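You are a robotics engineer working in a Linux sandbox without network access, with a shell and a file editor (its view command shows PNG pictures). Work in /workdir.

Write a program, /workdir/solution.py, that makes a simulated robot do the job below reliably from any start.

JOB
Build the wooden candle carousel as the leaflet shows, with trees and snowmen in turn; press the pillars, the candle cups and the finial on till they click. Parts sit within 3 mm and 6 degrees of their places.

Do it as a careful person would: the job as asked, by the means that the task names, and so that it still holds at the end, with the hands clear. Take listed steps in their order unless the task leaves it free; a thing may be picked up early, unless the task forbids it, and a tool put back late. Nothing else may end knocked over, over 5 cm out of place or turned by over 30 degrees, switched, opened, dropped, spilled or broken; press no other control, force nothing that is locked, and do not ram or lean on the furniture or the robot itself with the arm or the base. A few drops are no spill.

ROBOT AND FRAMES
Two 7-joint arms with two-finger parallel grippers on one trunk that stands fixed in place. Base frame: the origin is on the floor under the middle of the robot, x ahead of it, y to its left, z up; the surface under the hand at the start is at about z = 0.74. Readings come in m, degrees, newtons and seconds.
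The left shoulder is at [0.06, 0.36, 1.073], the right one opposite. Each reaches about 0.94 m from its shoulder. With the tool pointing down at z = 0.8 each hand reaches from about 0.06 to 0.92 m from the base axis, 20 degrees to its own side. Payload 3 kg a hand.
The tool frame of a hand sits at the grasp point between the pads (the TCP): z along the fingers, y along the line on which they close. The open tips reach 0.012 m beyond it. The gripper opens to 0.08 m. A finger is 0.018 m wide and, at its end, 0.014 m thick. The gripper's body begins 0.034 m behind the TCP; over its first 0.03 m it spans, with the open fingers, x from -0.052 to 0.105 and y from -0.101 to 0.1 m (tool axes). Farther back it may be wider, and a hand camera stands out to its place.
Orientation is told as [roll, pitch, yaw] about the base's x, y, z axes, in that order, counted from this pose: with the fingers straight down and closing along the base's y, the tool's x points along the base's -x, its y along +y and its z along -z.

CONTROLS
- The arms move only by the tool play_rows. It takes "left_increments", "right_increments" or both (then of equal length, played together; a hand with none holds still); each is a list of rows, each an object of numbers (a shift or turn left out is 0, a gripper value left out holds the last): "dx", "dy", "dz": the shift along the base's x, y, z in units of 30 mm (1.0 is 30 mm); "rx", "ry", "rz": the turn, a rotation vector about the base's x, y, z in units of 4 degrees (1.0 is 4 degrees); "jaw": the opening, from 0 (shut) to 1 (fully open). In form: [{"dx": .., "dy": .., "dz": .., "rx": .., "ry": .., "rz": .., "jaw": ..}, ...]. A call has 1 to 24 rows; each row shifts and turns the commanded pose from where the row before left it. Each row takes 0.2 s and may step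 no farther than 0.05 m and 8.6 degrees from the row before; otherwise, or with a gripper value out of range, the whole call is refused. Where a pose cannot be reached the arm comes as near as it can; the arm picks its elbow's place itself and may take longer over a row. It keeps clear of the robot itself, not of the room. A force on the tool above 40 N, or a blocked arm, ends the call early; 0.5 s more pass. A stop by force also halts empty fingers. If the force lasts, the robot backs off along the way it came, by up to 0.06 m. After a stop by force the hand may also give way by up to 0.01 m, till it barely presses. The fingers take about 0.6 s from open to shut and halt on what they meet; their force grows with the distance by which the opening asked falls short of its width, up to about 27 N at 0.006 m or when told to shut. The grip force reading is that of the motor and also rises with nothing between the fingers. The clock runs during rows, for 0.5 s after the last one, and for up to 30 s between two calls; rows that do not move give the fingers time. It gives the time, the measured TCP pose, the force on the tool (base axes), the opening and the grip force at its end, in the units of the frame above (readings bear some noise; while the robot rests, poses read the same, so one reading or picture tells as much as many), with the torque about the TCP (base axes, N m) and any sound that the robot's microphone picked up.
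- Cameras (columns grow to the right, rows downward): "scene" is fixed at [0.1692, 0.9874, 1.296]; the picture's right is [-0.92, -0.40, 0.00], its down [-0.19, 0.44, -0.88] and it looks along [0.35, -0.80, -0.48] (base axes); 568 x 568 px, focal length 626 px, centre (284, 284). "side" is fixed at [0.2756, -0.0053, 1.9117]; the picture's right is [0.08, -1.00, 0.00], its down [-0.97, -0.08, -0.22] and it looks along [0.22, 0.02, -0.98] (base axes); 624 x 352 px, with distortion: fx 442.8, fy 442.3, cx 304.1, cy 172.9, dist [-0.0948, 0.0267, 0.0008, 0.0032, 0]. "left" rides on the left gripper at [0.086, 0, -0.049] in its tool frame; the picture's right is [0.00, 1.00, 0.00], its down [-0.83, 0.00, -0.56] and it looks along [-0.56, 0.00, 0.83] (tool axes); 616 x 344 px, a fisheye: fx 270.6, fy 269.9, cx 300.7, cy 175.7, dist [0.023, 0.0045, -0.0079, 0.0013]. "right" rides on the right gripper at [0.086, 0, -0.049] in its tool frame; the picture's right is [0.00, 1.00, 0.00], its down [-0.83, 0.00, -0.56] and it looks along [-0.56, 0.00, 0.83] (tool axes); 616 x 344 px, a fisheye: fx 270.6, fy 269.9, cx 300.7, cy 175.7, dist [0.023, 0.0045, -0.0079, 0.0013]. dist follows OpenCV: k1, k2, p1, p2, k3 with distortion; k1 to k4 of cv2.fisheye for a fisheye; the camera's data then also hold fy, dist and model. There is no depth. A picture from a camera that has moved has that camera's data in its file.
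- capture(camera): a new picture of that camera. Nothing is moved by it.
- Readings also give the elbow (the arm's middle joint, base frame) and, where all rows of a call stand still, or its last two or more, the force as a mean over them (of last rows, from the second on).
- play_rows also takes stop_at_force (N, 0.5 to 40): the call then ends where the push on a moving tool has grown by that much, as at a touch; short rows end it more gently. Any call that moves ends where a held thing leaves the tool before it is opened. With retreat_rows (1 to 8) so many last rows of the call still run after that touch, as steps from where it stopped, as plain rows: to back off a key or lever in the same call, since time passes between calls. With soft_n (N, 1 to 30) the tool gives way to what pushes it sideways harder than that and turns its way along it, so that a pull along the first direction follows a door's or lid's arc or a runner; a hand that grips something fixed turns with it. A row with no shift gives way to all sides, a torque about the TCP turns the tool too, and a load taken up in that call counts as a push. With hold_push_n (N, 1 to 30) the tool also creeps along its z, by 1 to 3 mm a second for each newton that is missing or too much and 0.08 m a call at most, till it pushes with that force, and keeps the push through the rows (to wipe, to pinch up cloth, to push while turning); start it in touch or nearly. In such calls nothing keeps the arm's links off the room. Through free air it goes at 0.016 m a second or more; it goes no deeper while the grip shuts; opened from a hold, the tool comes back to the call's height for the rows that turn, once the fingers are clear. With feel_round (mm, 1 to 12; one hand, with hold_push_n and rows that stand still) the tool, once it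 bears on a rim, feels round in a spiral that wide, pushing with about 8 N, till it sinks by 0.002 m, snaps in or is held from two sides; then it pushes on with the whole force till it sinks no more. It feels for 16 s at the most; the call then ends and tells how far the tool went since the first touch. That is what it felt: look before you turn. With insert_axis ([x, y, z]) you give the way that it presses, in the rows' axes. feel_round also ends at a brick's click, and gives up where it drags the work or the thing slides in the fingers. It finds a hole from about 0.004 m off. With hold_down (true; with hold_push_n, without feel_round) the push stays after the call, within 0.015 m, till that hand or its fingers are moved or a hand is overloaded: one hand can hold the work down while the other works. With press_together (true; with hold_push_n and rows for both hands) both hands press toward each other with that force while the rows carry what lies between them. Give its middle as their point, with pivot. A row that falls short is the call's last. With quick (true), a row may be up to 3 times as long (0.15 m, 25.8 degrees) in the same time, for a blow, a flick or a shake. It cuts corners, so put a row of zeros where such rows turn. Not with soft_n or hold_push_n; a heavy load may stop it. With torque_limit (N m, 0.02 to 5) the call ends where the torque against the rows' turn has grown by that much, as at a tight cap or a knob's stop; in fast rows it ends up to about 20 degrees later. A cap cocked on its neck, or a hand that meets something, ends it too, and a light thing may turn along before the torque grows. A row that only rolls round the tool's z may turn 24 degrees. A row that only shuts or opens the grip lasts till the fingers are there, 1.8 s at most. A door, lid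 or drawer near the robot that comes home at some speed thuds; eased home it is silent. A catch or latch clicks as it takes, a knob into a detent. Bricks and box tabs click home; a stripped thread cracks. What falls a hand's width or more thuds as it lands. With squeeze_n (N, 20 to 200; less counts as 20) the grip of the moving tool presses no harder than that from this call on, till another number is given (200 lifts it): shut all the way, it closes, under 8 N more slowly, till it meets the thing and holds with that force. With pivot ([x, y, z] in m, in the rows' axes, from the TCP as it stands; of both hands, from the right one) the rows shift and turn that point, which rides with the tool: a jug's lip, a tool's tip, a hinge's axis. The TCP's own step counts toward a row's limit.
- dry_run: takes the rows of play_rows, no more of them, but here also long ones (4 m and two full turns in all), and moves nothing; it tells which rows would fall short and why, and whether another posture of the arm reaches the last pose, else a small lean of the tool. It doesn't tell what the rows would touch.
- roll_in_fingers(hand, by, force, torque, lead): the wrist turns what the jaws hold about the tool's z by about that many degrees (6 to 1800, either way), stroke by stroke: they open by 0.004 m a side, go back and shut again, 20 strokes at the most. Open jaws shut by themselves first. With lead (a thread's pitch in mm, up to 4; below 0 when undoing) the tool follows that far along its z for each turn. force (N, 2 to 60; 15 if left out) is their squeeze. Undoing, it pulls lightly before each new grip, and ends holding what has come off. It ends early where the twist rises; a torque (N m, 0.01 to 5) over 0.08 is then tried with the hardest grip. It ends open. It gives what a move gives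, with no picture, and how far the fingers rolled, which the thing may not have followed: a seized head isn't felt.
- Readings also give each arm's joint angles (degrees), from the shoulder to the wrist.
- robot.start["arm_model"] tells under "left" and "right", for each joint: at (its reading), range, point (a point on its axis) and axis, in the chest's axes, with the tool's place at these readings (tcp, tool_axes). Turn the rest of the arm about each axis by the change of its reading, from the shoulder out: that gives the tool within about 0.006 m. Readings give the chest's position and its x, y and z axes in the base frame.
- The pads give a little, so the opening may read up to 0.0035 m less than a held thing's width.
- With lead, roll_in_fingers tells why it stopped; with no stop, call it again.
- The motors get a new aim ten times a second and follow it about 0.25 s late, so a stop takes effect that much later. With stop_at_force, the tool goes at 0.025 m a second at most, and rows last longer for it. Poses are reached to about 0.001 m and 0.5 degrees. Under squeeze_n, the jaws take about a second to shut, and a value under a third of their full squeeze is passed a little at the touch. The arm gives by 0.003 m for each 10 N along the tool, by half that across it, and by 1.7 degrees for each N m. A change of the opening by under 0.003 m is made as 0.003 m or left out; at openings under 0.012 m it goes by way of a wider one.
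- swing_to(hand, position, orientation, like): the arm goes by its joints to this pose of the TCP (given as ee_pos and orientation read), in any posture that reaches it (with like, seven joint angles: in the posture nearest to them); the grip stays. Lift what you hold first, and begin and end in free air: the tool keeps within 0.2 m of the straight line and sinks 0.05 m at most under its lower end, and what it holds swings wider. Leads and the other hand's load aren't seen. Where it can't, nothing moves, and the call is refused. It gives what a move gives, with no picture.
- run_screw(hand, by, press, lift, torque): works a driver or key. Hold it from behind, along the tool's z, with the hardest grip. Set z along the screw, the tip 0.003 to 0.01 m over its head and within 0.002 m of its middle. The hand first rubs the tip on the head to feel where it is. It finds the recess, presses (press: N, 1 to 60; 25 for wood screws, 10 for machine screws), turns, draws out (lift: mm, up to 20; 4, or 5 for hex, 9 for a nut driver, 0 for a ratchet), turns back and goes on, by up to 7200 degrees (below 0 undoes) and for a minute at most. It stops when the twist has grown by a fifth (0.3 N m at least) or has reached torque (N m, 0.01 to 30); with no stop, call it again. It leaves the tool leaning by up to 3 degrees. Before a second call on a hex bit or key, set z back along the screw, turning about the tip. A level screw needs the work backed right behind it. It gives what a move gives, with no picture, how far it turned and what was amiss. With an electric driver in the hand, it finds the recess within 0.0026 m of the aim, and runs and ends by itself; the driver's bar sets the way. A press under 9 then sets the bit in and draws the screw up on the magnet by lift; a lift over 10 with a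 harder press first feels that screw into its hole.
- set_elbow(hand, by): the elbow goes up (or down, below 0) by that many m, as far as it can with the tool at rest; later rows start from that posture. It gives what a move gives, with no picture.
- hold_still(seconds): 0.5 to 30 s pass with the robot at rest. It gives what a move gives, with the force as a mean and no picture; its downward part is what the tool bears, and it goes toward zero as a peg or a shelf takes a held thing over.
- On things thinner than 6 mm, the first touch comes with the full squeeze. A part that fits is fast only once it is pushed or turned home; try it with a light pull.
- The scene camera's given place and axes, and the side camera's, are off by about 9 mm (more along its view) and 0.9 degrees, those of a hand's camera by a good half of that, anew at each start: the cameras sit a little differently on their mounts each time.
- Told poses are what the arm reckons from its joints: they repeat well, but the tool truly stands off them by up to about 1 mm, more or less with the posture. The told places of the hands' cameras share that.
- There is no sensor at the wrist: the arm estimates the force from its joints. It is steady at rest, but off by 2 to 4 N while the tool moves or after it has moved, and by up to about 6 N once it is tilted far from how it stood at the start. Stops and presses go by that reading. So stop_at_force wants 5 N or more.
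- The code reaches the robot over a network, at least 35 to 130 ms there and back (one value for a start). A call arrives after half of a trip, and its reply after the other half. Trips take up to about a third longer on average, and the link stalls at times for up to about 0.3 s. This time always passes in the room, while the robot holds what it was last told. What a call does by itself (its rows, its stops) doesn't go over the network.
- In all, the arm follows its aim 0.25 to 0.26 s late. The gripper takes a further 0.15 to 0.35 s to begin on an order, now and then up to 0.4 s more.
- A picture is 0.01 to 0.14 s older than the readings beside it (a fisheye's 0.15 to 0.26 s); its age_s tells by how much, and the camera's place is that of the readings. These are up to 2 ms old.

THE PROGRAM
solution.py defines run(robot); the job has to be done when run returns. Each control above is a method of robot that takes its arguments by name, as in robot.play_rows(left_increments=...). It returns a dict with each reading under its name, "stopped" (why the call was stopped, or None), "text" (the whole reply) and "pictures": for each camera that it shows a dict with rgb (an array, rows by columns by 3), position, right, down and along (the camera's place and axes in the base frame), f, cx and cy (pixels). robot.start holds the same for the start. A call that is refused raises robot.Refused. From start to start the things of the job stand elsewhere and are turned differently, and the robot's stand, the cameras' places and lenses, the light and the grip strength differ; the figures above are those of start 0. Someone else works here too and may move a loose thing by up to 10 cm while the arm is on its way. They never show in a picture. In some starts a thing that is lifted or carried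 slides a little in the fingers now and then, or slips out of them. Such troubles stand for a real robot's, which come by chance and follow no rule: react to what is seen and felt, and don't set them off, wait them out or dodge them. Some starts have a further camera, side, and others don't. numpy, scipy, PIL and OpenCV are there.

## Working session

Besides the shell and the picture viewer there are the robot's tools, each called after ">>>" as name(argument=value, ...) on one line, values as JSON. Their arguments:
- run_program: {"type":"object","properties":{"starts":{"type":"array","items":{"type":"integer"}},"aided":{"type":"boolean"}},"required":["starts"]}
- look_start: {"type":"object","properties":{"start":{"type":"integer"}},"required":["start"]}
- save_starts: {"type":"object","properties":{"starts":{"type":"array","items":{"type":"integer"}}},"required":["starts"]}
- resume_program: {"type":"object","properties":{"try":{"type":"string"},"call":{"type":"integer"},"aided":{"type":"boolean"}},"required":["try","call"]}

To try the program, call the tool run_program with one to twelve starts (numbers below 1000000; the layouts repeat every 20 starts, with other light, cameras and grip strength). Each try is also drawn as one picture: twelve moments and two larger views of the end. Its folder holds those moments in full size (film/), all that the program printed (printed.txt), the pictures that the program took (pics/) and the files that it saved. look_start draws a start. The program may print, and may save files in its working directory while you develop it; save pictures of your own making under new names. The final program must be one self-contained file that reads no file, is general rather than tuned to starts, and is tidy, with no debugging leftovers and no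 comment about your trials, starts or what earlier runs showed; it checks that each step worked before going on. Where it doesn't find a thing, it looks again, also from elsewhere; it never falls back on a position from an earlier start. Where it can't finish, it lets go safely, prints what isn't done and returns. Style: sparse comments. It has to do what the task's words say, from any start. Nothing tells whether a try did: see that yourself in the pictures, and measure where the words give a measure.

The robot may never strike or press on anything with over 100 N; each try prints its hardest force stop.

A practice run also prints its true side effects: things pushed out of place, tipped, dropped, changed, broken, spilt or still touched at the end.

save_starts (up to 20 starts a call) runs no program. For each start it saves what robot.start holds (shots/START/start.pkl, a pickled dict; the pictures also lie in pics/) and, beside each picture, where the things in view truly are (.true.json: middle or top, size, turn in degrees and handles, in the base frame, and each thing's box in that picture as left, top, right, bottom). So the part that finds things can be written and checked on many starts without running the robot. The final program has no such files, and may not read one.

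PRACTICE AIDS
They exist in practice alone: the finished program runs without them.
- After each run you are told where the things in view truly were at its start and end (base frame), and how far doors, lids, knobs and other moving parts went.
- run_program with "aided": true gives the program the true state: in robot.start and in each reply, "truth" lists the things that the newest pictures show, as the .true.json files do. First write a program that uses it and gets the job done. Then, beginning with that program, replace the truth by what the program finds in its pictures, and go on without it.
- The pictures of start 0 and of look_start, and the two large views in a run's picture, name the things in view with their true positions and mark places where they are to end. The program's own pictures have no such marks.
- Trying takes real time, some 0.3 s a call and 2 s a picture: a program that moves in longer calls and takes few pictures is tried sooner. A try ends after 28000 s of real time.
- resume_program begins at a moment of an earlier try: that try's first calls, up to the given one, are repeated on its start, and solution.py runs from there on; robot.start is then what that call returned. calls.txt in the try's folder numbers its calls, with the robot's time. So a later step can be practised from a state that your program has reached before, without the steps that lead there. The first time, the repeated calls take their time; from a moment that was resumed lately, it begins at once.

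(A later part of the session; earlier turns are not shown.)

```bash
cd /workdir; cat src/d_arm.py
```

```text
# ---------------------------------------------------------------- the arms
# A pose is (x, y, z, roll, pitch, yaw) of the TCP; a pitch below 0 leans the hand to its camera's side.

CAMERA, CAMERA_LOOKS = np.array([0.086, 0, -0.049]), np.array([-0.563, 0, 0.826])
MARGINS = (2, 4, 7, 11, 16)
TRAVEL_HEIGHT = 1.1


class Trouble(Exception):
    """A step did not go as it should."""


def tool_axes(poses):
    return Rotation.from_euler('xyz', np.asarray(poses)[..., 3:], degrees=True).as_matrix() * (-1, 1, -1)


def raised(pose, by):
    return np.asarray(pose) + (0, 0, by, 0, 0, 0)


def at_height(pose, z):
    return raised(pose, z - pose[2])


def camera_pose(eye, yaw, pitch):
    pose = np.array([*eye, 0, pitch, yaw], float)
    pose[:3] -= tool_axes(pose) @ CAMERA
    return pose


def shell(low, high, step=6):
    """Points on the faces of the block between two four-sided ends."""
    low, high = np.array(low, float), np.array(high, float)
    counts = [int(np.linalg.norm(d) / step) + 2 for d in (low[1] - low[0], low[3] - low[0], high[0] - low[0])]
    u, v, w = np.array(list(itertools.product(*(np.linspace(0, 1, n) for n in counts)))).T
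    keep = (u % 1 == 0) | (v % 1 == 0) | (w % 1 == 0)
    blend = np.c_[(1 - u) * (1 - v), u * (1 - v), u * v, (1 - u) * v]
    return (blend @ low * (1 - w[:, None]) + blend @ high * w[:, None])[keep] * MM


FINGER_POINTS = np.vstack([shell(slab((-9, 9), (0, 14), 12), slab((-9, 9), (0, 17), -6)),
                           shell(slab((-9, 9), (4, 17), -6), slab((-10.5, 10.5), (14, 30), -34))])
BODY_POINTS = np.vstack([
    shell(slab((-20, 20), (-101, 101), -34), slab((-21, 21), (-101, 101), -100), 7),
    shell(slab((-20, 20), (-30, 30), -50), slab((-32, 32), (-25, 25), -100), 8),
    shell(slab((-52, -28), (-16, 16), -46), slab((-52, -28), (-16, 16), -80)),
    shell([(92, -12, -52), (108, -12, -70), (108, 12, -70), (92, 12, -52)],
          [(71, -12, -64), (89, -12, -84), (89, 12, -84), (71, 12, -64)]),
    shell(slab((20, 86), (-10, 10), -62), slab((20, 86), (-10, 10), -90), 8),
    *(ring(r, -z, 44) * MM for r, z in ((38, 100), (45, 103), (48, 112), (50, 122), (50, 134), (50, 148))),
    globe((0, 62, -130), 28, 120)])
WRIST_POINTS = globe((0, 0, 0), 53, 70)


def finger_points(width):
    points = FINGER_POINTS + (0, width / 2, 0)
    return np.vstack([points, points * (1, -1, 1)])


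class Relief:
    """Height maps of the things on the table, grown by each of the margins."""

    LOW, SIZE = np.array([0.0, -0.9]), (1300, 1900)

    def __init__(self, things, table):
        self.table = table
        posts = np.vstack([np.zeros((0, 4))] + [t.posts() for t in things])
        self.posts = posts[np.argsort(posts[:, 3])]
        self.maps = {}

    def heights(self, points, margin):
        if margin not in self.maps:
            image = np.zeros(self.SIZE, np.uint16)
            for x, y, r, top in (self.posts - (*self.LOW, 0, 0)) / MM:
                centre = round(y * 4), round(x * 4)
                cv2.circle(image, centre, round((r + margin) * 4), 10 * (top + margin), -1, shift=2)
            self.maps[margin] = image.ravel()
        i, j = (np.clip((points[..., k] - self.LOW[k]) / MM + 0.5, 0, self.SIZE[k] - 1).astype(np.int32)
                for k in (0, 1))
        return self.maps[margin][i * self.SIZE[1] + j] * np.float32(0.1 * MM)

    def lift(self, points, margin):
        """How far each set of points must rise to keep the margin."""
        return (np.maximum(self.heights(points, margin), self.table + margin * MM) - points[..., 2]).max(-1)

    def room(self, poses, width):
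        """The widest margin that the hand keeps at each pose, or 0."""
        axes = tool_axes(poses).transpose(0, 2, 1).astype(np.float32)
        body, fingers = (np.float32(poses[:, None, :3]) + np.float32(p) @ axes
                         for p in (BODY_POINTS, finger_points(width)))
        room = np.zeros(len(poses))
        alive = np.flatnonzero(fingers[..., 2].min(1) > self.table + 0.5 * MM)
        for margin in MARGINS:
            alive = alive[(self.heights(fingers[alive], margin) <= fingers[alive, :, 2] + 0.8 * margin * MM).all(1)]
            alive = alive[self.lift(body[alive], margin) <= 0]
            room[alive] = margin
        return room


class Arm:
    def __init__(self, robot, side):
        self.robot, self.side, self.mount = robot, side, Mount()
        self.sign = 1 if side == 'left' else -1
        self.shoulder = np.array(robot.start['chest position']) + (0.06, 0.36 * self.sign, 0)
        self.park = np.array([0.42, 0.66 * self.sign, TRAVEL_HEIGHT, 0, 0, 0])
        self.reading, self.held, self.gripped, self.clicked = robot.start, None, 0.0, False
        self.pose = np.zeros(6)
        self.pose = self.unwind(self.measured[None])[0]

    @property
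    def measured(self):
        pose = np.r_[self.reading[self.side + '_ee_pos'], self.reading[self.side + '_orientation']]
        pose[5] = self.pose[5] + wrap(pose[5] - self.pose[5])
        return pose

    @property
    def width(self):
        return self.reading[self.side + '_width']

    @property
    def push(self):
        return self.reading[self.side + '_ft_force'][2]

    def azimuth(self, poses):
        d = poses[:, :3] - 0.207 * tool_axes(poses)[..., 2] - self.shoulder
        return np.degrees(np.arctan2(d[:, 1], d[:, 0]))

    def unwind(self, poses):
        """The same poses, with the yaw counted the way that the last joint can turn."""
        middle = self.azimuth(poses) - 45 * self.sign
        return np.c_[poses[:, :5], middle + wrap(poses[:, 5] - middle)]

    def posture(self, poses):
        """With the elbow up: how far inside its limits the arm is (about mm), and points on wrist and forearm."""
        axes = tool_axes(poses)
        z = axes[..., 2]
        knuckle = poses[:, :3] - 0.207 * z
        back = -unit((knuckle - self.shoulder) * (1, 1, 0))
        for _ in range(5):
            wrist = knuckle + 0.088 * back
            span = np.linalg.norm(wrist - self.shoulder, axis=1)
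            out = (wrist - self.shoulder) / span[:, None]
            dip = np.arccos(np.clip((span ** 2 + 0.393 ** 2 - 0.327 ** 2) / (2 * 0.393 * span), -1, 1)) + 0.211
            forearm = out * np.cos(dip)[:, None] - unit(UP - out * out[:, 2:]) * np.sin(dip)[:, None]
            straight = (forearm * z).sum(1)
            back = unit(back - unit(forearm - z * straight[:, None]) * 3)
            back = unit(back - z * (back * z).sum(1, keepdims=True))
        hinge = np.cross(z, back)
        twist = np.degrees(np.arccos(np.clip((hinge * unit(np.cross(UP, out))).sum(1), -1, 1)))
        roll = poses[:, 5] - self.azimuth(poses)
        roll += wrap(np.degrees(np.arctan2((back * axes[..., 1]).sum(1), (back * axes[..., 0]).sum(1))) - roll)
        ease = np.min([(0.712 - span) / MM, (span - 0.27) / MM, (np.minimum(wrist, knuckle)[:, 0] - 0.2) / MM,
                       2 * (152 - np.abs(roll + 45 * self.sign)), 2 * (100 - twist), 300 * (1.08 - straight)], 0)
        centres = np.stack([knuckle + 0.04 * z, knuckle, knuckle - 0.04 * z]
                           + [wrist + hinge * side - forearm * d for side in (-0.04, 0.04) for d in (0, 0.09, 0.18)], 1)
        return ease, (centres[:, :, None] + WRIST_POINTS).reshape(len(poses), -1, 3)

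    def ease(self, poses, relief):
        ease, wrist = self.posture(poses)
        return np.where(relief.lift(wrist, 11) > 0, -1.0, ease)

    def route(self, start, end, relief, width, held=None):
        """Poses from start to end that clear everything, and low with a load; None if out of reach."""
        best = None
        across = np.r_[np.cross(unit((end - start)[:3] * (1, 1, 0)), UP), 0, 0, 0]
        local = np.vstack([BODY_POINTS[::2], finger_points(width)[::2]] + ([held.envelope()] if held else []))
        far = apart(start, end) > 0.03
        for bow in (0, -0.1, 0.1, -0.2, 0.2) if far else (0,):
            count = int((np.linalg.norm((end - start) * (1, 1, 0, 0, 0.002, 0.002)) + 2 * abs(bow)) / 0.012) + 3
            t = np.linspace(0, 1, count)[:, None]
            poses = start + (end - start) * t + across * bow * 4 * t * (1 - t)
            poses[:, 2] = max(min(start[2], end[2]), relief.table + 0.24 * (far and not held))
            points = poses[:, None, :3] + local @ tool_axes(poses).transpose(0, 2, 1)
            lift = np.maximum(relief.lift(points, 16) + 0.008, relief.lift(self.posture(poses)[1], 16) + 0.01)
            z = poses[:, 2] + np.maximum(lift, 0)
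            z = np.max([z, np.r_[z[1:], z[-1]], np.r_[z[0], z[:-1]]], 0)
            z[0], z[-1] = max(z[0], start[2]), max(z[-1], end[2])
            poses[:, 2] = np.minimum(np.maximum.accumulate(z), np.maximum.accumulate(z[::-1])[::-1])
            ease = self.posture(poses)[0]
            cost = poses[:, 2].mean() + 0.3 * abs(bow)
            if ease.min() > min(ease[0], 0) - 3 and (best is None or cost < best[0]):
                best = cost, np.vstack([poses, end])
            if best is not None and held is None:
                break
        return None if best is None else best[1]

    def spaced(self, poses, pace):
        """Poses a row apart along the way, at about pace (m) a row and closer at both ends."""
        poses = np.vstack([self.pose, poses])
        steps = np.diff(poses, axis=0)
        length = np.r_[0, np.cumsum(np.maximum(np.linalg.norm(steps[:, :3], axis=1) / pace,
                                               np.linalg.norm(steps[:, 3:], axis=1) / min(8, 300 * pace)) + 1e-6)]
        count = int(np.ceil(length[-1]))
        shares = np.ones(count) if count < 3 else np.r_[0.35, 0.7, np.ones(count - 2), 0.7, 0.35]
        marks = np.cumsum(shares) / shares.sum() * length[-1]
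        return np.stack([np.interp(marks, length, column) for column in poses.T], 1)

    def rows(self, poses):
        poses = np.vstack([self.pose, poses])
        axes = tool_axes(poses)
        turns = Rotation.from_matrix(axes[1:] @ axes[:-1].transpose(0, 2, 1)).as_rotvec(degrees=True)
        values = np.c_[np.diff(poses[:, :3], axis=0) / 0.03, turns / 4]
        return [dict(zip(('dx', 'dy', 'dz', 'rx', 'ry', 'rz'), map(float, v))) for v in values]

    def can_follow(self, *legs):
        poses = np.vstack([leg[np.unique(np.linspace(0, len(leg) - 1, 24 // len(legs)).astype(int))] for leg in legs])
        try:
            reply = self.robot.dry_run(**{self.side + '_increments': self.rows(poses)})
        except self.robot.Refused:
            return False
        note('dry', self.side, reply['text'][:400] if 'fall short' in reply['text'] else 'ok')
        return 'fall short' not in reply['text']

    def play(self, rows, **options):
        try:
            self.reading = self.robot.play_rows(**{self.side + '_increments': rows}, **options)
        except self.robot.Refused as refusal:
            raise Trouble(f'the {self.side} arm refuses: {refusal}')
        self.clicked |= any(word in str(self.reading.get('heard')) for word in ('snap', 'click'))
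        note('play', self, len(rows), options)
        short = any('out of reach' in key for key in self.reading)
        return self.reading['stopped'] or ('out of reach' if short else None)

    def follow(self, poses, pace=0.04, jaw=None, settle=0, **options):
        """Moves along the poses; returns why it stopped early, or None."""
        marks = self.spaced(poses, pace)
        rows = self.rows(marks)
        if jaw is not None:
            rows[0]['jaw'] = min(jaw / 0.08, 1.0)
        rows += [{'dx': 0.0}] * settle
        for first in range(0, len(rows), 24):
            stopped = self.play(rows[first:first + 24], **options)
            self.pose = marks[min(first + 24, len(marks)) - 1]
            if stopped:
                self.pose = self.measured
                return stopped
        return None

    def move(self, poses, pace=0.04, **options):
        stopped = self.follow(poses, pace, **options)
        if stopped:
            raise Trouble(f'the {self.side} arm stopped: {stopped}')
        if self.held and self.width < 0.002:
            raise Trouble(f'the {self.held.kind} slipped out')

    def jaws(self, width):
        self.play([{'jaw': min(width / 0.08, 1.0)}])

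    def look(self, table):
        pose = self.measured
        picture = self.robot.capture(camera=self.side)['pictures'][self.side]
        note('picture', self, picture, pose)
        return View(picture, self.mount, pose[:3], tool_axes(pose), self.width, table)

    def holding(self, pose=None):
        """The held thing where it is in the room."""
        pose = self.measured if pose is None else pose
        axes = tool_axes(pose)
        return Thing(self.held.kind, pose[:3] + axes @ self.held.pos, axes @ self.held.rot)

    @property
    def swivel(self):
        return abs(self.reading[self.side + '_joint angles'][2])

    def raise_elbow(self):
        if self.swivel > 12:
            try:
                self.reading = self.robot.set_elbow(hand=self.side, by=0.15)
                note('play', self, 0, 'elbow')
            except self.robot.Refused:
                return
            self.pose = self.measured

    def untwist(self):
        """Takes the plain posture with the elbow up, at the parking place."""
        try:
            self.reading = self.robot.swing_to(hand=self.side, position=[float(v) for v in raised(self.park, 0.05)[:3]],
                                               orientation=[0.0, 0.0, 0.0], like=[-40, -18, 0, 131, 0, 67, -40])
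            note('play', self, 0, 'swing')
        except self.robot.Refused:
            return
        self.pose = self.unwind(self.measured[None])[0]


def squared_up(held):
    """The held thing as the closing pads leave it: centred, and square to them unless held by its ends."""
    if abs(held.axis[1]) < 0.9:
        held.move(0, Rotation.align_vectors([held.axis * (1, 0, 1)], [held.axis])[0].as_matrix())
        held.pos[1] = 0
    return held


def in_tool(thing, pose):
    axes = tool_axes(pose)
    return Thing(thing.kind, (thing.pos - pose[:3]) @ axes, axes.T @ thing.rot)
```

```bash
cd /workdir; awk '$1>1157' runs/016_start316/log.txt | cut -c1-200 | head -70; echo; grep -n -B6 -A3 "no way" runs/016_start308/log.txt | cut -c1-200
```

```text
1157.3   play l 13  [437.2 200.4 1086.4|0.0 9.7 0.4] F [0.10 0.90 -0.10] w80.1 q [35 -20 -12 135 0 73 24]   
1158.2   play l 0 elbow [437.3 200.4 1086.4|0.0 9.7 0.4] F [0.50 1.00 -0.10] w80.1 q [35 -20 -12 135 0 73 24]   [left hand out of reach, approached as far as the arm can]
1158.2 picture 145
1158.2 turn -0.01 [0.83 0.81] <base 646.9 82.3 742.3 tip0.0 96.7>
1158.2 turn 0.03 [0.73 0.70 0.70 0.73 0.70] <turntable 646.9 82.2 767.4 tip0.0 -5.5>
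1158.2 found leaflet [0.98 <leaflet 904.5 73.5 742.3 tip0.0 -0.8>]
1158.2 found rack [0.74 <rack 640.4 -246.8 741.4 tip0.0 -0.7>]
1158.2 found turntable [1.13 <turntable 646.9 82.2 767.4 tip0.0 -5.5 S>]
1158.2 found fan [1.07 <fan 563.1 456.6 740.9 tip0.0 15.4>]
1158.2 found frame [0.97 <frame 814.0 476.8 741.0 tip0.0 52.8>]
1158.2 found pillar [0.91 <pillar 671.3 -337.4 748.3 tip0.0 0.0> 0.87 <pillar 673.4 -158.2 748.2 tip0.0 0.0> 0.86 <pillar 672.1 -277.5 748.7 tip0.0 0.0> 0.79 <pillar 672.5 -218.1 748.7 tip0.0 0.0>]
1158.2 found cup [0.89 <cup 521.3 58.7 743.3 tip0.0 0.0> 0.87 <cup 721.2 -87.9 741.5 tip0.0 0.0> 0.86 <cup 500.9 -229.5 742.0 tip0.0 0.0> 0.85 <cup 515.2 -126.3 742.3 tip0.0 0.0>]
1158.2 found candle [0.98 <candle 608.5 -216.7 746.7 tip0.0 0.0> 0.96 <candle 608.9 -157.4 748.3 tip0.0 0.0> 0.96 <candle 608.0 -276.9 747.1 tip0.0 0.0> 0.93 <candle 607.4 -336.8 746.3 tip0.0 0.0>]
1158.2 found tree [1.09 <tree 678.8 79.1 775.4 tip0.0 0.0 S> 1.09 <tree 615.1 85.3 775.4 tip0.0 -0.0 S>]
1158.2 found snowman [0.85 <snowman 820.2 239.0 755.2 tip96.6 139.5> 0.59 <snowman 843.4 -22.7 741.3 tip0.0 0.0>]
1158.2 found finial [1.05 <finial 668.4 286.0 749.9 tip83.5 44.6>]
1169.0   play l 0 elbow [437.3 200.3 1086.4|0.0 9.7 0.4] F [0.40 1.00 -0.30] w80.1 q [35 -20 -12 135 0 73 24]   [left hand out of reach, approached as far as the arm can]
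1172.8   play l 16  [419.6 659.5 1100.5|0.2 0.3 -0.5] F [-0.40 -0.20 -1.30] w80.1 q [17 -24 -51 130 -21 68 -24]   
1174.4   play l 0 elbow [419.8 659.2 1100.2|0.1 0.3 -0.5] F [-0.50 -0.80 -1.20] w80.1 q [-14 -16 -24 130 -8 65 -34]   [left hand out of reach, approached as far as the arm can]
1179.8   play r 24  [803.1 -46.8 963.1|-0.1 -9.6 29.7] F [-1.10 -0.30 -0.10] w60.0 q [10 53 21 59 -18 61 0]   
1181.4   play r 5  [803.6 -46.8 881.5|-0.1 -9.6 29.6] F [0.30 0.30 -1.10] w60.0 q [11 58 20 62 -19 54 1]   
1182.6   play r 0 elbow [803.5 -46.8 881.6|-0.1 -9.7 29.6] F [0.40 0.30 0.00] w60.0 q [17 56 9 62 -8 52 -4]   [right hand out of reach, approached as far as the arm can]
1182.6 picture 146
1182.6 TROUBLE the right arm finds no way
1183.6   play l 1  [420.2 659.7 1100.4|0.2 0.3 -0.5] F [-1.30 -0.20 -0.10] w80.1 q [-14 -16 -24 130 -8 65 -34]   
1186.0   play r 9  [803.2 -46.6 1002.5|-0.1 -9.7 29.7] F [0.60 0.60 -1.50] w60.0 q [17 50 10 56 -7 65 -4]   
1190.5   play r 19  [425.4 -354.8 1086.4|0.1 9.9 -0.0] F [0.20 0.10 0.80] w80.1 q [1 -27 0 142 0 75 1]   
1190.5 picture 147
1194.3   play r 15  [603.3 -314.6 1094.0|0.3 5.0 80.1] F [0.30 -0.30 0.10] w80.1 q [9 0 -3 115 -5 67 -72]   
1194.3 picture 148
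1198.2   play r 15  [606.4 -175.8 1069.9|0.3 25.1 0.5] F [1.10 -0.10 1.30] w80.1 q [17 21 -1 88 7 96 15]   
1198.2 picture 149
1201.7   play r 13  [594.1 -61.5 1080.6|0.5 15.0 -69.7] F [1.60 -0.80 -0.10] w80.1 q [27 10 -2 106 17 64 88]   
1201.7 picture 150
1205.1   play r 13  [436.8 -55.2 1087.0|0.3 10.0 0.3] F [0.60 0.70 0.00] w80.1 q [31 -7 5 123 7 72 34]   
1205.1 picture 151
1210.0   play r 20  [420.8 -661.3 1100.7|0.3 0.0 0.2] F [1.00 -0.20 -0.60] w80.1 q [9 -21 -45 130 -16 66 -28]   
1211.1   play r 0 elbow [420.9 -661.0 1100.4|0.3 0.0 0.2] F [0.10 0.70 -0.40] w80.1 q [0 -18 -37 130 -12 66 -31]   [right hand out of reach, approached as far as the arm can]
1213.1   play r 0 swing [420.0 -659.9 1150.0|0.0 -0.3 -0.1] F [0.10 0.60 -0.30] w80.1 q [-39 -16 -1 125 0 71 -40]   
1214.0   play l 0 elbow [420.2 659.8 1100.4|0.2 0.3 -0.5] F [-1.30 0.90 0.00] w80.1 q [-14 -16 -24 130 -8 65 -34]   [left hand out of reach, approached as far as the arm can]
1216.1   play l 7  [420.3 575.9 1080.2|-0.1 14.6 0.2] F [-1.30 1.00 0.30] w80.1 q [-11 -15 -16 131 -11 77 -22]   
1217.0   play l 0 elbow [420.3 576.0 1080.2|-0.1 14.6 0.2] F [-1.50 0.90 0.40] w80.1 q [-11 -15 -16 131 -11 77 -22]   [left hand out of reach, approached as far as the arm can]
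1217.0 picture 152
1218.1   play l 0 elbow [420.3 576.0 1080.3|-0.1 14.6 0.2] F [-1.30 1.00 0.40] w80.1 q [-11 -15 -16 131 -11 77 -22]   [left hand out of reach, approached as far as the arm can]
1221.8   play l 15  [603.4 524.8 1093.8|0.1 5.2 -80.0] F [-1.10 -0.10 -1.20] w80.1 q [-2 2 -14 113 -5 65 -93]   
1222.7   play l 0 elbow [603.4 524.9 1093.9|0.1 5.2 -80.0] F [-0.90 0.00 -1.20] w80.1 q [-2 2 -14 113 -5 65 -93]   [left hand out of reach, approached as far as the arm can]
1222.7 picture 153
1223.8   play l 0 elbow [603.4 524.9 1093.8|0.1 5.2 -80.0] F [-0.90 -0.10 -1.10] w80.1 q [-2 2 -14 113 -5 65 -93]   [left hand out of reach, approached as far as the arm can]
1227.4   play l 15  [607.2 406.4 1069.6|0.1 25.1 -0.2] F [-0.50 1.20 0.00] w80.1 q [6 17 -12 94 1 94 -6]   
1227.4 picture 154
1230.9   play l 13  [573.8 242.7 1080.7|-0.2 15.2 70.0] F [-0.60 0.50 -0.30] w80.1 q [16 -2 -7 120 16 66 71]   
1230.9 picture 155
1234.3   play l 13  [436.1 225.8 1086.7|0.1 10.0 0.0] F [0.50 -0.60 -0.80] w80.1 q [22 -21 -4 136 2 74 18]   
1234.3 picture 156
1234.3 turn -0.01 [0.84 0.82] <base 646.7 82.5 742.6 tip0.0 96.6>
1234.3 turn -0.01 [0.72 0.69 0.69 0.69 0.72] <turntable 646.9 82.5 767.5 tip0.0 -5.6>
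1234.3 found leaflet [0.93 <leaflet 904.3 73.7 742.4 tip0.0 -0.9>]
1234.3 found rack [0.74 <rack 639.9 -246.5 741.8 tip0.0 -0.9>]
1234.3 found turntable [1.11 <turntable 646.9 82.5 767.5 tip0.0 -5.6 S>]
1234.3 found fan [1.05 <fan 563.1 456.7 741.1 tip0.0 15.4>]
1234.3 found frame [0.97 <frame 813.9 476.9 741.2 tip0.0 52.7>]
1234.3 found pillar [0.92 <pillar 670.9 -337.5 748.1 tip0.0 0.0> 0.90 <pillar 671.9 -277.3 748.9 tip0.0 0.0> 0.90 <pillar 673.3 -157.9 748.3 tip0.0 0.0> 0.88 <pillar 672.6 -217.5 748.6 tip0.0 0.0>]
1234.3 found cup [0.86 <cup 720.7 -87.6 741.6 tip0.0 0.0> 0.85 <cup 521.1 58.9 743.1 tip0.0 0.0> 0.83 <cup 500.9 -229.1 742.2 tip0.0 0.0> 0.80 <cup 515.3 -125.9 742.4 tip0.0 0.0>]
1234.3 found candle [0.96 <candle 609.0 -157.0 748.4 tip0.0 0.0> 0.95 <candle 608.6 -216.6 746.6 tip0.0 0.0> 0.92 <candle 608.0 -277.0 746.9 tip0.0 0.0> 0.92 <candle 607.2 -336.9 746.2 tip0.0 0.0>]
1234.3 found tree [1.10 <tree 678.8 79.4 775.5 tip0.0 0.0 S> 1.10 <tree 615.1 85.6 775.5 tip0.0 -0.0 S>]
1234.3 found snowman [0.86 <snowman 820.4 239.5 755.0 tip96.2 140.2> 0.63 <snowman 843.1 -22.3 741.5 tip0.0 0.0>]
1234.3 found finial [1.06 <finial 668.2 286.2 749.8 tip82.8 44.3>]
1247.8   play l 16  [420.0 660.8 1099.5|-0.2 0.2 0.2] F [-1.00 -1.40 -1.90] w80.1 q [5 -20 -41 130 -14 66 -29]   
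1249.0   play l 0 elbow [420.0 660.6 1099.9|-0.3 0.2 0.2] F [-0.60 0.60 -2.50] w80.1 q [-8 -17 -30 130 -9 65 -32]   [left hand out of reach, approached as far as the arm can]
1255.2   play r 24  [803.6 -45.9 961.9|0.0 -9.6 30.0] F [-0.50 1.20 0.10] w60.0 q [10 53 21 59 -18 61 0]   

49-57.8 found candle [0.89 <candle 678.4 -189.6 748.1 tip0.0 0.0> 0.87 <candle 678.2 -69.7 748.2 tip0.0 0.0> 0.86 <candle 678.4 -9.4 747.6 tip0.0 0.0> 0.86 <candle 678.4 -129.5 747.9 tip0.0 0.0>]
50-57.8 found tree [0.79 <tree 833.7 -171.1 741.2 tip0.0 0.0> 0.74 <tree 613.5 -69.3 741.3 tip0.0 0.0>]
51-57.8 found snowman [0.69 <snowman 465.3 -5.9 741.5 tip0.0 0.0> 0.56 <snowman 565.4 -100.8 741.6 tip0.0 0.0>]
52-57.8 found finial [0.96 <finial 493.1 296.4 749.9 tip84.1 110.6>]
53-84.6   play r 18  [651.0 155.9 872.2|0.2 -10.0 27.8] F [0.30 0.00 -0.30] w60.1 q [39 51 3 73 -6 46 17]   
54-84.6 picture 11
55:84.6 TROUBLE the right arm finds no way
56-85.7   play l 1  [419.1 660.5 1099.8|0.1 0.1 0.2] F [0.40 1.30 -1.30] w79.9 q [-18 -16 -20 131 -6 64 -35]   
57-88.0   play r 9  [651.5 155.1 1000.4|0.2 -10.0 27.8] F [-1.10 -0.90 0.00] w60.1 q [39 43 4 68 -5 59 16]   
58-92.9   play r 21  [427.0 -381.0 1086.0|-0.3 10.1 0.1] F [1.10 -0.70 0.90] w79.9 q [13 -27 -14 141 -7 76 3]   
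--
104-150.6   play l 0 elbow [420.4 659.7 1099.9|-0.1 0.1 0.0] F [-1.00 1.10 -0.70] w79.9 q [-15 -16 -23 130 -7 65 -34]   [left hand out of reach, approached as far as the arm can]
105-156.0   play r 24  [637.2 109.2 980.9|0.1 -9.4 26.1] F [0.40 -0.50 0.20] w60.1 q [20 38 25 84 -21 54 25]   
106-158.0   play r 7  [650.3 157.3 871.8|0.3 -10.3 27.8] F [0.50 -1.30 0.10] w60.1 q [27 53 21 72 -25 48 26]   
107-159.1   play r 0 elbow [649.9 158.0 872.0|0.4 -10.3 27.8] F [0.70 -1.00 0.10] w60.1 q [32 52 13 73 -16 47 22]   [right hand out of reach, approached as far as the arm can]
108-159.1 picture 22
109-160.2   play r 0 elbow [650.1 157.3 871.5|0.3 -10.3 27.8] F [1.30 -1.30 -0.10] w60.1 q [32 52 13 73 -16 47 22]   [right hand out of reach, approached as far as the arm can]
110:160.2 TROUBLE the right arm finds no way
111-161.0   play l 1  [420.7 659.8 1099.9|-0.1 0.1 0.0] F [0.30 0.30 -0.90] w79.9 q [-15 -16 -23 130 -7 65 -34]   
112-163.4   play r 9  [650.8 156.7 1000.6|0.3 -10.3 27.8] F [1.30 -1.30 -0.20] w60.1 q [32 43 14 68 -14 60 20]   
113-164.3   play r 0 elbow [650.7 156.7 1001.0|0.3 -10.3 27.8] F [1.30 -1.20 0.00] w60.1 q [32 43 14 68 -14 60 20]   [right hand out of reach, approached as far as the arm can]
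```

```bash
cd /workdir; sed -n 1,400p src/f_job.py
```

```text
# ---------------------------------------------------------------- the job

FIGURES = ('tree', 'snowman')
STEPS = [('turntable',), FIGURES, ('pillar',), ('cup',), ('candle',), ('frame',), ('fan',), ('finial',)]
SEARCH_ORDER = ('base', 'leaflet', 'rack', 'turntable', 'fan', 'frame', 'pillar', 'cup', 'candle', *FIGURES, 'finial')
TURNING = ('turntable', *FIGURES)
WHOLE_TABLE = ((0.2, -0.62), (1.0, 0.8))
# Camera x, y, yaw and pitch for the views over the table.
OUTLOOKS = {
    'left': [(0.35, 0.55, 0, 15), (0.62, 0.58, -80, 5), (0.58, 0.38, 0, 25), (0.58, 0.15, 70, 15),
             (0.36, 0.2, 0, 10)],
    'right': [(0.35, -0.38, 0, 10), (0.62, -0.42, 80, 5), (0.58, -0.2, 0, 25), (0.6, -0.02, -70, 15),
              (0.36, -0.08, 0, 10)],
}
# Sideways tries (mm, ahead and across the hand) for a part that doesn't go on.
FEELS = [(0, 0), (1.2, 0), (-1.2, 0), (2.4, 0), (-2.4, 0), (0, 1.2), (0, -1.2), (1.5, 1.4), (-1.5, -1.4), (1.5, -1.4),
         (-1.5, 1.4), (3.6, 0), (-3.6, 0)]
PRESSES = (18, 27, 34)


def seats_on(things, kind):
    """Where parts of that kind belong on what is built so far, taken or not."""
    built = [t for t in things if t.seated and kind in PARTS]
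    parent = {'candle': 'cup', 'tree': 'turntable', 'snowman': 'turntable', 'fan': 'turntable', 'finial': 'fan'}
    points = {'turntable': [(0, 0, BASE_TOP + 3)], 'pillar': ring(PILLAR_RING, BASE_TOP, 4, 45),
              'cup': ring(CUP_RING, BASE_TOP, 4), 'candle': [(0, 0, 15)], 'frame': [(0, 0, BASE_TOP + SHOULDER)],
              'fan': [(0, 0, 147)], 'finial': [(0, 0, 34.2)]}.get(kind, ring(FIGURE_RING, DISC_TOP, 4))
    seats = [Thing(kind, p, t.rot @ spin(45)) for t in built if t.kind == parent.get(kind, 'base')
             for p in t.world(np.array(points) * MM)]
    if kind in FIGURES:
        figures = [t for t in built if t.kind in FIGURES]
        seats = [s for s in seats if all((0.02 < apart(s.pos, f.pos) < 0.055) == (f.kind != kind) for f in figures)]
    return seats


def settle(thing, things):
    """Counts a part that is found standing on a seat as seated there."""
    for seat in seats_on(things, thing.kind) if thing.tip < 4 else ():
        if np.linalg.norm(thing.pos - seat.pos) < 3 * MM:
            thing.pos, thing.rot = seat.pos, spin(thing.yaw)
            thing.seated = thing.sure = True
    return thing.seated


def foreseen(things, kinds):
    """The things as they will stand when that step comes."""
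    earlier = sum(STEPS[:STEPS.index(kinds)], ())
    things = [t for t in things if t.kind not in earlier]
    for kind in earlier:
        for seat in seats_on(things, kind):
            seat.seated = True
            things.append(seat)
    return things


def turned(things, degrees):
    """The things with the turntable and its load turned."""
    axis = next(t for t in things if t.kind == 'turntable').pos
    copies = [t.copy() if t.seated and t.kind in TURNING else t for t in things]
    for copy, thing in zip(copies, things):
        if copy is not thing:
            copy.move(0, spin(degrees), axis)
            copy.seated, copy.fast = True, thing.fast
    return copies


class Job:
    def __init__(self, robot):
        self.arms = [Arm(robot, 'left'), Arm(robot, 'right')]
        self.table = 0.741
        self.things, self.refuted = [], []
        self.overviews = {}
        self.area = self.home = None

    # What is where

    def one(self, kind):
        return next(t for t in self.things if t.kind == kind)

    @property
    def built(self):
        return [t for t in self.things if t.seated]

    @property
    def rotors(self):
        """What can go round by itself: the fan, and the turntable with its figures."""
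        return [group for kinds in (('fan',), TURNING) if (group := [t for t in self.built if t.kind in kinds])]

    def loose(self, kinds):
        return [t for t in self.things if t.kind in kinds and not t.seated]

    def free_seats(self, kinds, things=None):
        things = things or self.things
        return [s for kind in kinds for s in seats_on(things, kind)
                if not any(t.seated and t.kind == kind and apart(t.pos, s.pos) < 0.01 for t in things)]

    def undone(self, kinds):
        done = [t for t in self.things if t.kind in kinds and t.seated and (t.fast or not PARTS[t.kind].clicks)]
        return sum(SHAPES[kind].count for kind in kinds) - len(done)

    # Getting about

    def make_way(self, arm):
        for other in self.arms:
            if other is not arm and apart(other.pose, other.park) > 0.02:
                self.park(other)
        arm.raise_elbow()
        if arm.swivel > 50 and not arm.held:
            self.park(arm)

    def travel(self, arm, pose, jaw=None, pace=0.04):
        self.make_way(arm)
        self.go(arm, pose, jaw, pace)

    def go(self, arm, pose, jaw=None, pace=0.04):
        route = arm.route(arm.pose, pose, Relief(self.things, self.table), max(arm.width, jaw or 0), arm.held)
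        if route is None:
            raise Trouble(f'the {arm.side} arm finds no way')
        arm.move(route, pace, jaw=jaw, settle=2)
        arm.raise_elbow()

    def park(self, arm):
        arm.raise_elbow()
        self.go(arm, arm.park)
        if arm.swivel > 30:
            arm.untwist()

    def look(self, arm):
        return arm.look(self.table)

    def close_views(self, arm, target, count, distance):
        """Views of the target from several sides."""
        relief, views = Relief(self.things, self.table), []
        middle = arm.azimuth(np.r_[target, 0, 0, 0][None])[0] - 45 * arm.sign
        for k, yaw in enumerate(middle + np.linspace(-115, 115, count)):
            poses = grid_of_poses((-10, 25, 10, 34) if k % 2 else (25, 10, -10, 34), [yaw])
            axes = tool_axes(poses)
            poses[:, :3] = target - axes @ (CAMERA + CAMERA_LOOKS * distance)
            points = poses[:, None, :3] + np.vstack([BODY_POINTS, finger_points(0.06)]) @ axes.transpose(0, 2, 1)
            poses[:, 2] += np.maximum(relief.lift(points, 16) + 0.025, 0)
            for pose in poses[arm.ease(poses, relief) > 25][:1]:
                self.travel(arm, pose, 0.06)
                views.append(self.look(arm))
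        return views

    # Finding things

    def survey(self, attempt):
        """Looks over the whole table, from other places at each attempt, and finds everything afresh."""
        shift = heading(140 * attempt) * 0.04 * bool(attempt)
        for arm in sorted(self.arms, key=lambda a: -apart(a.pose, a.park)):
            self.overviews[arm] = []
            for x, y, yaw, pitch in OUTLOOKS[arm.side]:
                self.travel(arm, camera_pose(shift * (x > 0.4, 1, 0) + (x, y, 1.15), yaw, pitch), 0.08)
                self.overviews[arm].append(self.look(arm))
            if not arm.mount.known:
                self.place_camera(arm, self.overviews[arm])
        self.locate()
        if self.area is None:
            self.calibrate()
            self.things = self.things[:1]
            self.locate()
            self.home = self.things[0].copy()
            self.area = cv2.convexHull(np.float32([t.middle[:2] for t in self.things if t.kind != 'leaflet']))
        self.make_sure()

    def place_camera(self, arm, views):
        places = grid(0.008).reshape(-1, 3) + UP * self.table
        base = Thing('base', places[likeness(views, SHAPES['base'], places, EYE).argmax()])
        refine(views, [base], (10, 10, 2, 0, 0, 0), (12, 8, 5, 3, 2), mount=arm.mount)
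        arm.mount.known = True
        for view in views:
            view.mask_fingers()
        best_yaw(views, base)
        share = refine(views, [base], (3, 3, 2, 0, 0, 2), (3, 2, 1.5), mount=arm.mount)
        note('place_camera', arm.side, share, base, arm.mount.error / MM)
        if share < 0.5:
            arm.mount = Mount()
            raise Trouble('the base is not in sight')

    def calibrate(self):
        """Fits each hand camera's true place to far and close views of the base."""
        base, levels = self.one('base'), []
        for arm in self.arms[::-1]:
            views = self.overviews[arm] + self.close_views(arm, base.pos + UP * 0.02, 5, 0.2)
            before = arm.mount.error.copy()
            share = refine(views, [base], (3, 3, 2, 0, 0, 2), (7, 5, 3, 2, 1.5, 1.5),
                           [t for t in self.things if t is not base], mount=arm.mount)
            note('calibrate', arm.side, len(views), share, base, arm.mount.error / MM)
            if share < 0.7:
                arm.mount.error = before
                raise Trouble('the base is not where it was')
            levels.append(base.pos[2])
        self.table = float(np.mean(levels))

    def guesses(self, views, kind, others, chosen):
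        """Lists of new poses to try for a kind, the likeliest first."""
        if kind in ('pillar', 'candle'):
            around = grid(2 * MM, (-0.012, -0.012), (0.013, 0.013)).reshape(-1, 3)
            yield [Thing(kind, slot + around[likeness(views, SHAPES[kind], slot + around, EYE).argmax()])
                   for t in others if t.kind == 'rack' for slot in t.world(RACK_SLOTS)]
        rests = PARTS[kind].rests if kind in PARTS else []
        relief = Relief(others, self.table)
        for rest in (rests, [(0, 0)]) if kind == 'finial' else ([(0, 0)], rests):
            yield [t for t in candidates(views, kind, relief, rest, WHOLE_TABLE) if not overlaps(t, others)]
        relief = Relief(others + [t for score, t in chosen if score > 0.5], self.table)
        for t in others if kind in PARTS else ():
            if t.shape.radius > 0.04 and t.kind != 'leaflet' and (t.kind == 'base' or not t.seated):
                yield tumbled(views, kind, relief, square(t.pos, t.shape.radius + SHAPES[kind].height / 2 + 0.02))

    def doubts(self, thing):
        return sum(t.kind == thing.kind and apart(t.middle, thing.middle) < 0.008 and t.axis @ thing.axis > 0.9
                   for t in self.refuted)

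    def find(self, views, kind, found, built):
        chosen, count = [], SHAPES[kind].count
        others = found + [t for t in built if t.kind != kind and t not in found]
        pool = [(confirm(views, t.copy(), others, 2) + 0.4 + t.fast, t) for t in built if t.kind == kind]
        for seat, angle in itertools.product(seats_on(found, kind), (0, 15, 30) if kind == 'fan' else (0,)):
            thing = Thing(kind, seat.pos, seat.rot @ spin(angle))
            score = confirm(views, thing, others, 4)
            if score > 0.5 and settle(thing, found):
                pool.append((score + 0.1, thing))
        for old in self.loose([kind]):
            thing = old.copy()
            score = confirm(views, thing, others, 4)
            thing.sure = old.sure and score > 0.4 and apart(thing.middle, old.middle) < 5 * MM
            if score > 0.5:
                settle(thing, found)
            pool.append((score + 0.15 * (thing.sure - self.doubts(thing)), thing))
        for guesses in itertools.chain([[]], self.guesses(views, kind, others, chosen)):
            for thing in guesses:
                score = confirm(views, thing, others, 5) - 0.15 * self.doubts(thing)
                thing.sure = thing.upright and score > 0.5
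                pool.append((score - 0.1 * (kind == 'cup' and not thing.upright), thing))
            chosen.clear()
            for score, thing in sorted(pool, key=lambda p: -p[0]):
                if len(chosen) < count and not any(clashes(thing, t) for _, t in chosen):
                    chosen.append((score, thing))
            if len(chosen) == count and chosen[-1][0] > (0.8 if kind == 'finial' else 0.55):
                break
        note('found', kind, [x for c in chosen for x in c])
        return [thing for score, thing in chosen if score > 0.25]

    def locate(self):
        views = sum(self.overviews.values(), [])
        if not self.things or refine(views, self.built, (2, 2, 0.5, 0, 0, 0.5), (5, 3, 2, 1.5)) < 0.6:
            for base in self.find(views, 'base', [], []):
                base.seated = True
                self.things = self.things or [base]
                for thing in self.built[::-1]:
                    thing.move(base.pos - self.things[0].pos)
        if not self.things:
            raise Trouble('the base is not in sight')
        riders = sum(self.rotors, [])
        fixed = [t for t in self.built if t not in riders]
        find_turn(views, fixed, likely_turns(views, fixed[0], fixed[1:]), [], riders)
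        for rotor in self.rotors:
            find_turn(views, rotor, likely_turns(views, rotor[0], rotor[1:]), [t for t in self.built if t not in rotor])
        found = self.things[:1]
        for kind in SEARCH_ORDER[1:]:
            found += self.find(views, kind, found, self.built)
        self.things = found

    def missing(self):
        return [kind for kind in SEARCH_ORDER if sum(t.kind == kind for t in self.things) < SHAPES[kind].count]

    def make_sure(self):
        """Looks closely at the parts that lie or show badly, and for those that are missing."""
        for thing in [t for t in self.loose(PARTS) if not t.sure]:
            if not self.examine(thing.kind, thing.middle, thing.shape.height / 2 + thing.shape.radius + 0.02, thing):
                self.refuted.append(thing)
        for place in [t for t in self.things if t.kind in ('base', 'rack')]:
            for kind in [kind for kind in self.missing() if kind in PARTS][:2]:
                self.examine(kind, place.pos + UP * 0.03, 0.16)
        if self.missing():
            raise Trouble('not found: ' + ', '.join(self.missing()))

    def examine(self, kind, target, size, guess=None):
        """Searches close views of a place for a part, however it lies."""
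        arm = min(self.arms, key=lambda a: apart(a.shoulder, target))
        views = self.close_views(arm, target, 5 if size > 0.1 else 4, max(0.2, 1.6 * size))
        if len(views) < 3:
            views += sum(self.overviews.values(), [])
        others, area = [t for t in self.things if t is not guess], square(target, size)
        relief, guesses = Relief(others, self.table), []
        if guess:
            for rests in [(0, 0)], PARTS[kind].rests:
                guesses += candidates(views, kind, relief, rests, area)[:6]
            guesses.append(resting(kind, guess.middle, self.table))
            guesses = [t for t in guesses if not overlaps(t, others)] + [guess.copy()]
        guesses += tumbled(views, kind, relief, area)[:8]
        guesses += [seat for seat in seats_on(others, kind) if apart(seat.pos, target) < size]

        def rate(thing):
            return confirm(views, thing, others, 5) + 0.08 * thing.upright - 0.1 * self.doubts(thing)

        rated = [(rate(t), t) for t in guesses]
        for _, thing in sorted(rated, key=lambda r: -r[0])[:2] if kind == 'pillar' else ():
            twin = Thing(kind, thing.world(UP * SHOULDER * MM), thing.rot * (1, -1, -1))
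            rated.append((rate(twin), twin))
        rated = [(score, t) for score, t in rated if not any(o.kind == kind and clashes(t, o) for o in others)]
        score, thing = max(rated, key=lambda r: r[0], default=(0, None))
        note('examined', len(views), guess, [x for r in sorted(rated, key=lambda r: -r[0])[:3] for x in r])
        self.things = others
        if score > 0.5:
            settle(thing, others)
        if score > 0.35:
            thing.sure = True
            self.things.append(thing)
        return score > 0.35

    def track(self, view, held=(), turns=()):
        """Fits the carousel to a close view; turns are angles by which the turntable may have gone round."""
        others = [t for t in self.things if not t.seated] + list(held)
        share = refine([view], self.built, (2, 2, 0.5, 0, 0, 1), (6, 4, 2.5, 1.5, 1.5), others)
        for rotor in self.rotors[:1] if turns or share < 0.7 else ():
            find_turn([view], rotor, turns or (0, -9, 9, -18, 18), others + [t for t in self.built if t not in rotor])
        if share < 0.7:
            share = refine([view], self.built, (2, 2, 0.5, 0, 0, 2), (10, 6, 4, 2.5, 1.5, 1.5), others)
        note('track', share, self.things[0])
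        if share < 0.45:
            raise Trouble('the carousel is not where it was')

    def see_held(self, arm, view):
        """Checks how the part sits in the fingers, and follows it if it has slid."""
        part, across = arm.holding(), view.tool[:, 1]
        axes = np.c_[np.cross(across, part.axis), across, part.axis]
        spins = 3 * bool(part.shape.period)
        loosened = arm.width < 0.65 * arm.gripped
        if len(visible_edges(view, [part], self.things)) < 0.5 * len(visible_edges(view, [part], [])) and not loosened:
            return
        end_on = part.kind == 'finial' and abs(part.axis @ unit(view.tcp - view.eye)) > 0.95
        leans = (0, -22, 22) if end_on else (0, -10, 10, -22, 22)

        def fit(spread, reaches, up=0, lean=0, twist=0):
            thing = part.copy()
            rot = turn(across * np.radians(lean)) @ turn(part.axis * np.radians(twist))
            thing.move(part.axis * up * MM, rot, view.tcp)
            share = refine([view], [thing], spread, reaches, self.things, view.tcp, axes)
            return share - 0.3 * np.linalg.norm(thing.axis - part.axis), thing

        share, thing = fit((0.4, 0.3, 0.3, 0.4, 0.5, spins), (4, 2.5, 1.5, 1.5))
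        note('held', part.kind, share, axes.T @ (thing.pos - part.pos) / MM)
        for slides, enough in (((0, -6), 0.88), ((-12, -18, -24), 0.6)):
            if share < enough or loosened:
                starts = itertools.product(slides, leans, (0, -15, 15) if part.kind == 'fan' else (0,))
                best, slid = max((fit((1.5, 0.4, 2, 1, 0.5 if end_on else 4, spins), (12, 8, 5, 3, 2, 1.5), *start)
                                  for start in starts), key=lambda f: f[0])
                if best > share + 0.08:
                    note('slid', best, axes.T @ (slid.world(part.local(view.tcp)) - view.tcp) / MM, axes.T @ Rotation.from_matrix(slid.rot @ part.rot.T).as_rotvec(degrees=True))
                    share, thing = best, slid
        if share > 0.35:
            arm.held = in_tool(thing, arm.measured)
        if share < 0.45 or loosened:
            raise Trouble(f'the {part.kind} is not in the fingers as it should be')

    def sits(self, view, part, clicked=False):
        """Whether the view shows the part on its seat; if not, it counts as loose."""
        fitted = part.copy()
        share = refine([view], [fitted], (0.7, 0.7, 3, 2, 2, 3 * bool(part.shape.period)), (5, 3, 2, 1.5),
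                       [t for t in self.things if t is not part])
        note('check', part.kind, share, (fitted.pos - part.pos) / MM, fitted.tip, clicked)
        off = fitted.pos - part.pos
        part.seated = part.sure = bool(clicked or share > 0.55 and np.linalg.norm(off) < 4 * MM and off[2] < 2.8 * MM)
        if not part.seated:
            part.pos, part.rot = fitted.pos, fitted.rot
        elif part.shape.period:
            part.rot = spin(fitted.yaw)
        return part.seated

    # Handling parts

    def take(self, move):
        arm, part = move.arm, move.part
        self.travel(arm, raised(move.pick, 0.06), move.opening)
        before = part.copy()
        score = confirm([self.look(arm)], part, [t for t in self.things if t is not part])
        note('at pick', score, before, part)
        if score < 0.3 or apart(before.middle, part.middle) > 7 * MM:
            self.refuted.append(before)
            part.sure = False
            raise Trouble(f'the {part.kind} is not where it was')
        pick, angle = move.pick.copy(), 0
        if part.kind == 'frame':
            angle = wrap(part.yaw - before.yaw)
        elif abs(part.axis[2]) < 0.9:
            angle = wrap(bearing(part.axis) - bearing(before.axis))
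        pick[:3] = part.middle + spin(angle) @ (pick[:3] - before.middle)
        pick[2] = pick[2] if part.upright else move.pick[2]
        pick[5] += angle
        arm.move([at_height(pick, arm.pose[2]), raised(pick, 0.012)], 0.012)
        pick[:2] += (arm.pose - arm.measured)[:2]
        part.sure = False
        arm.move(pick, 0.003, stop_at_force=8)
        arm.jaws(0)
        if arm.width < 0.002:
            raise Trouble(f'the {part.kind} was missed')
        arm.held, arm.gripped = squared_up(in_tool(part, arm.measured)), arm.width
        self.things.remove(part)
```

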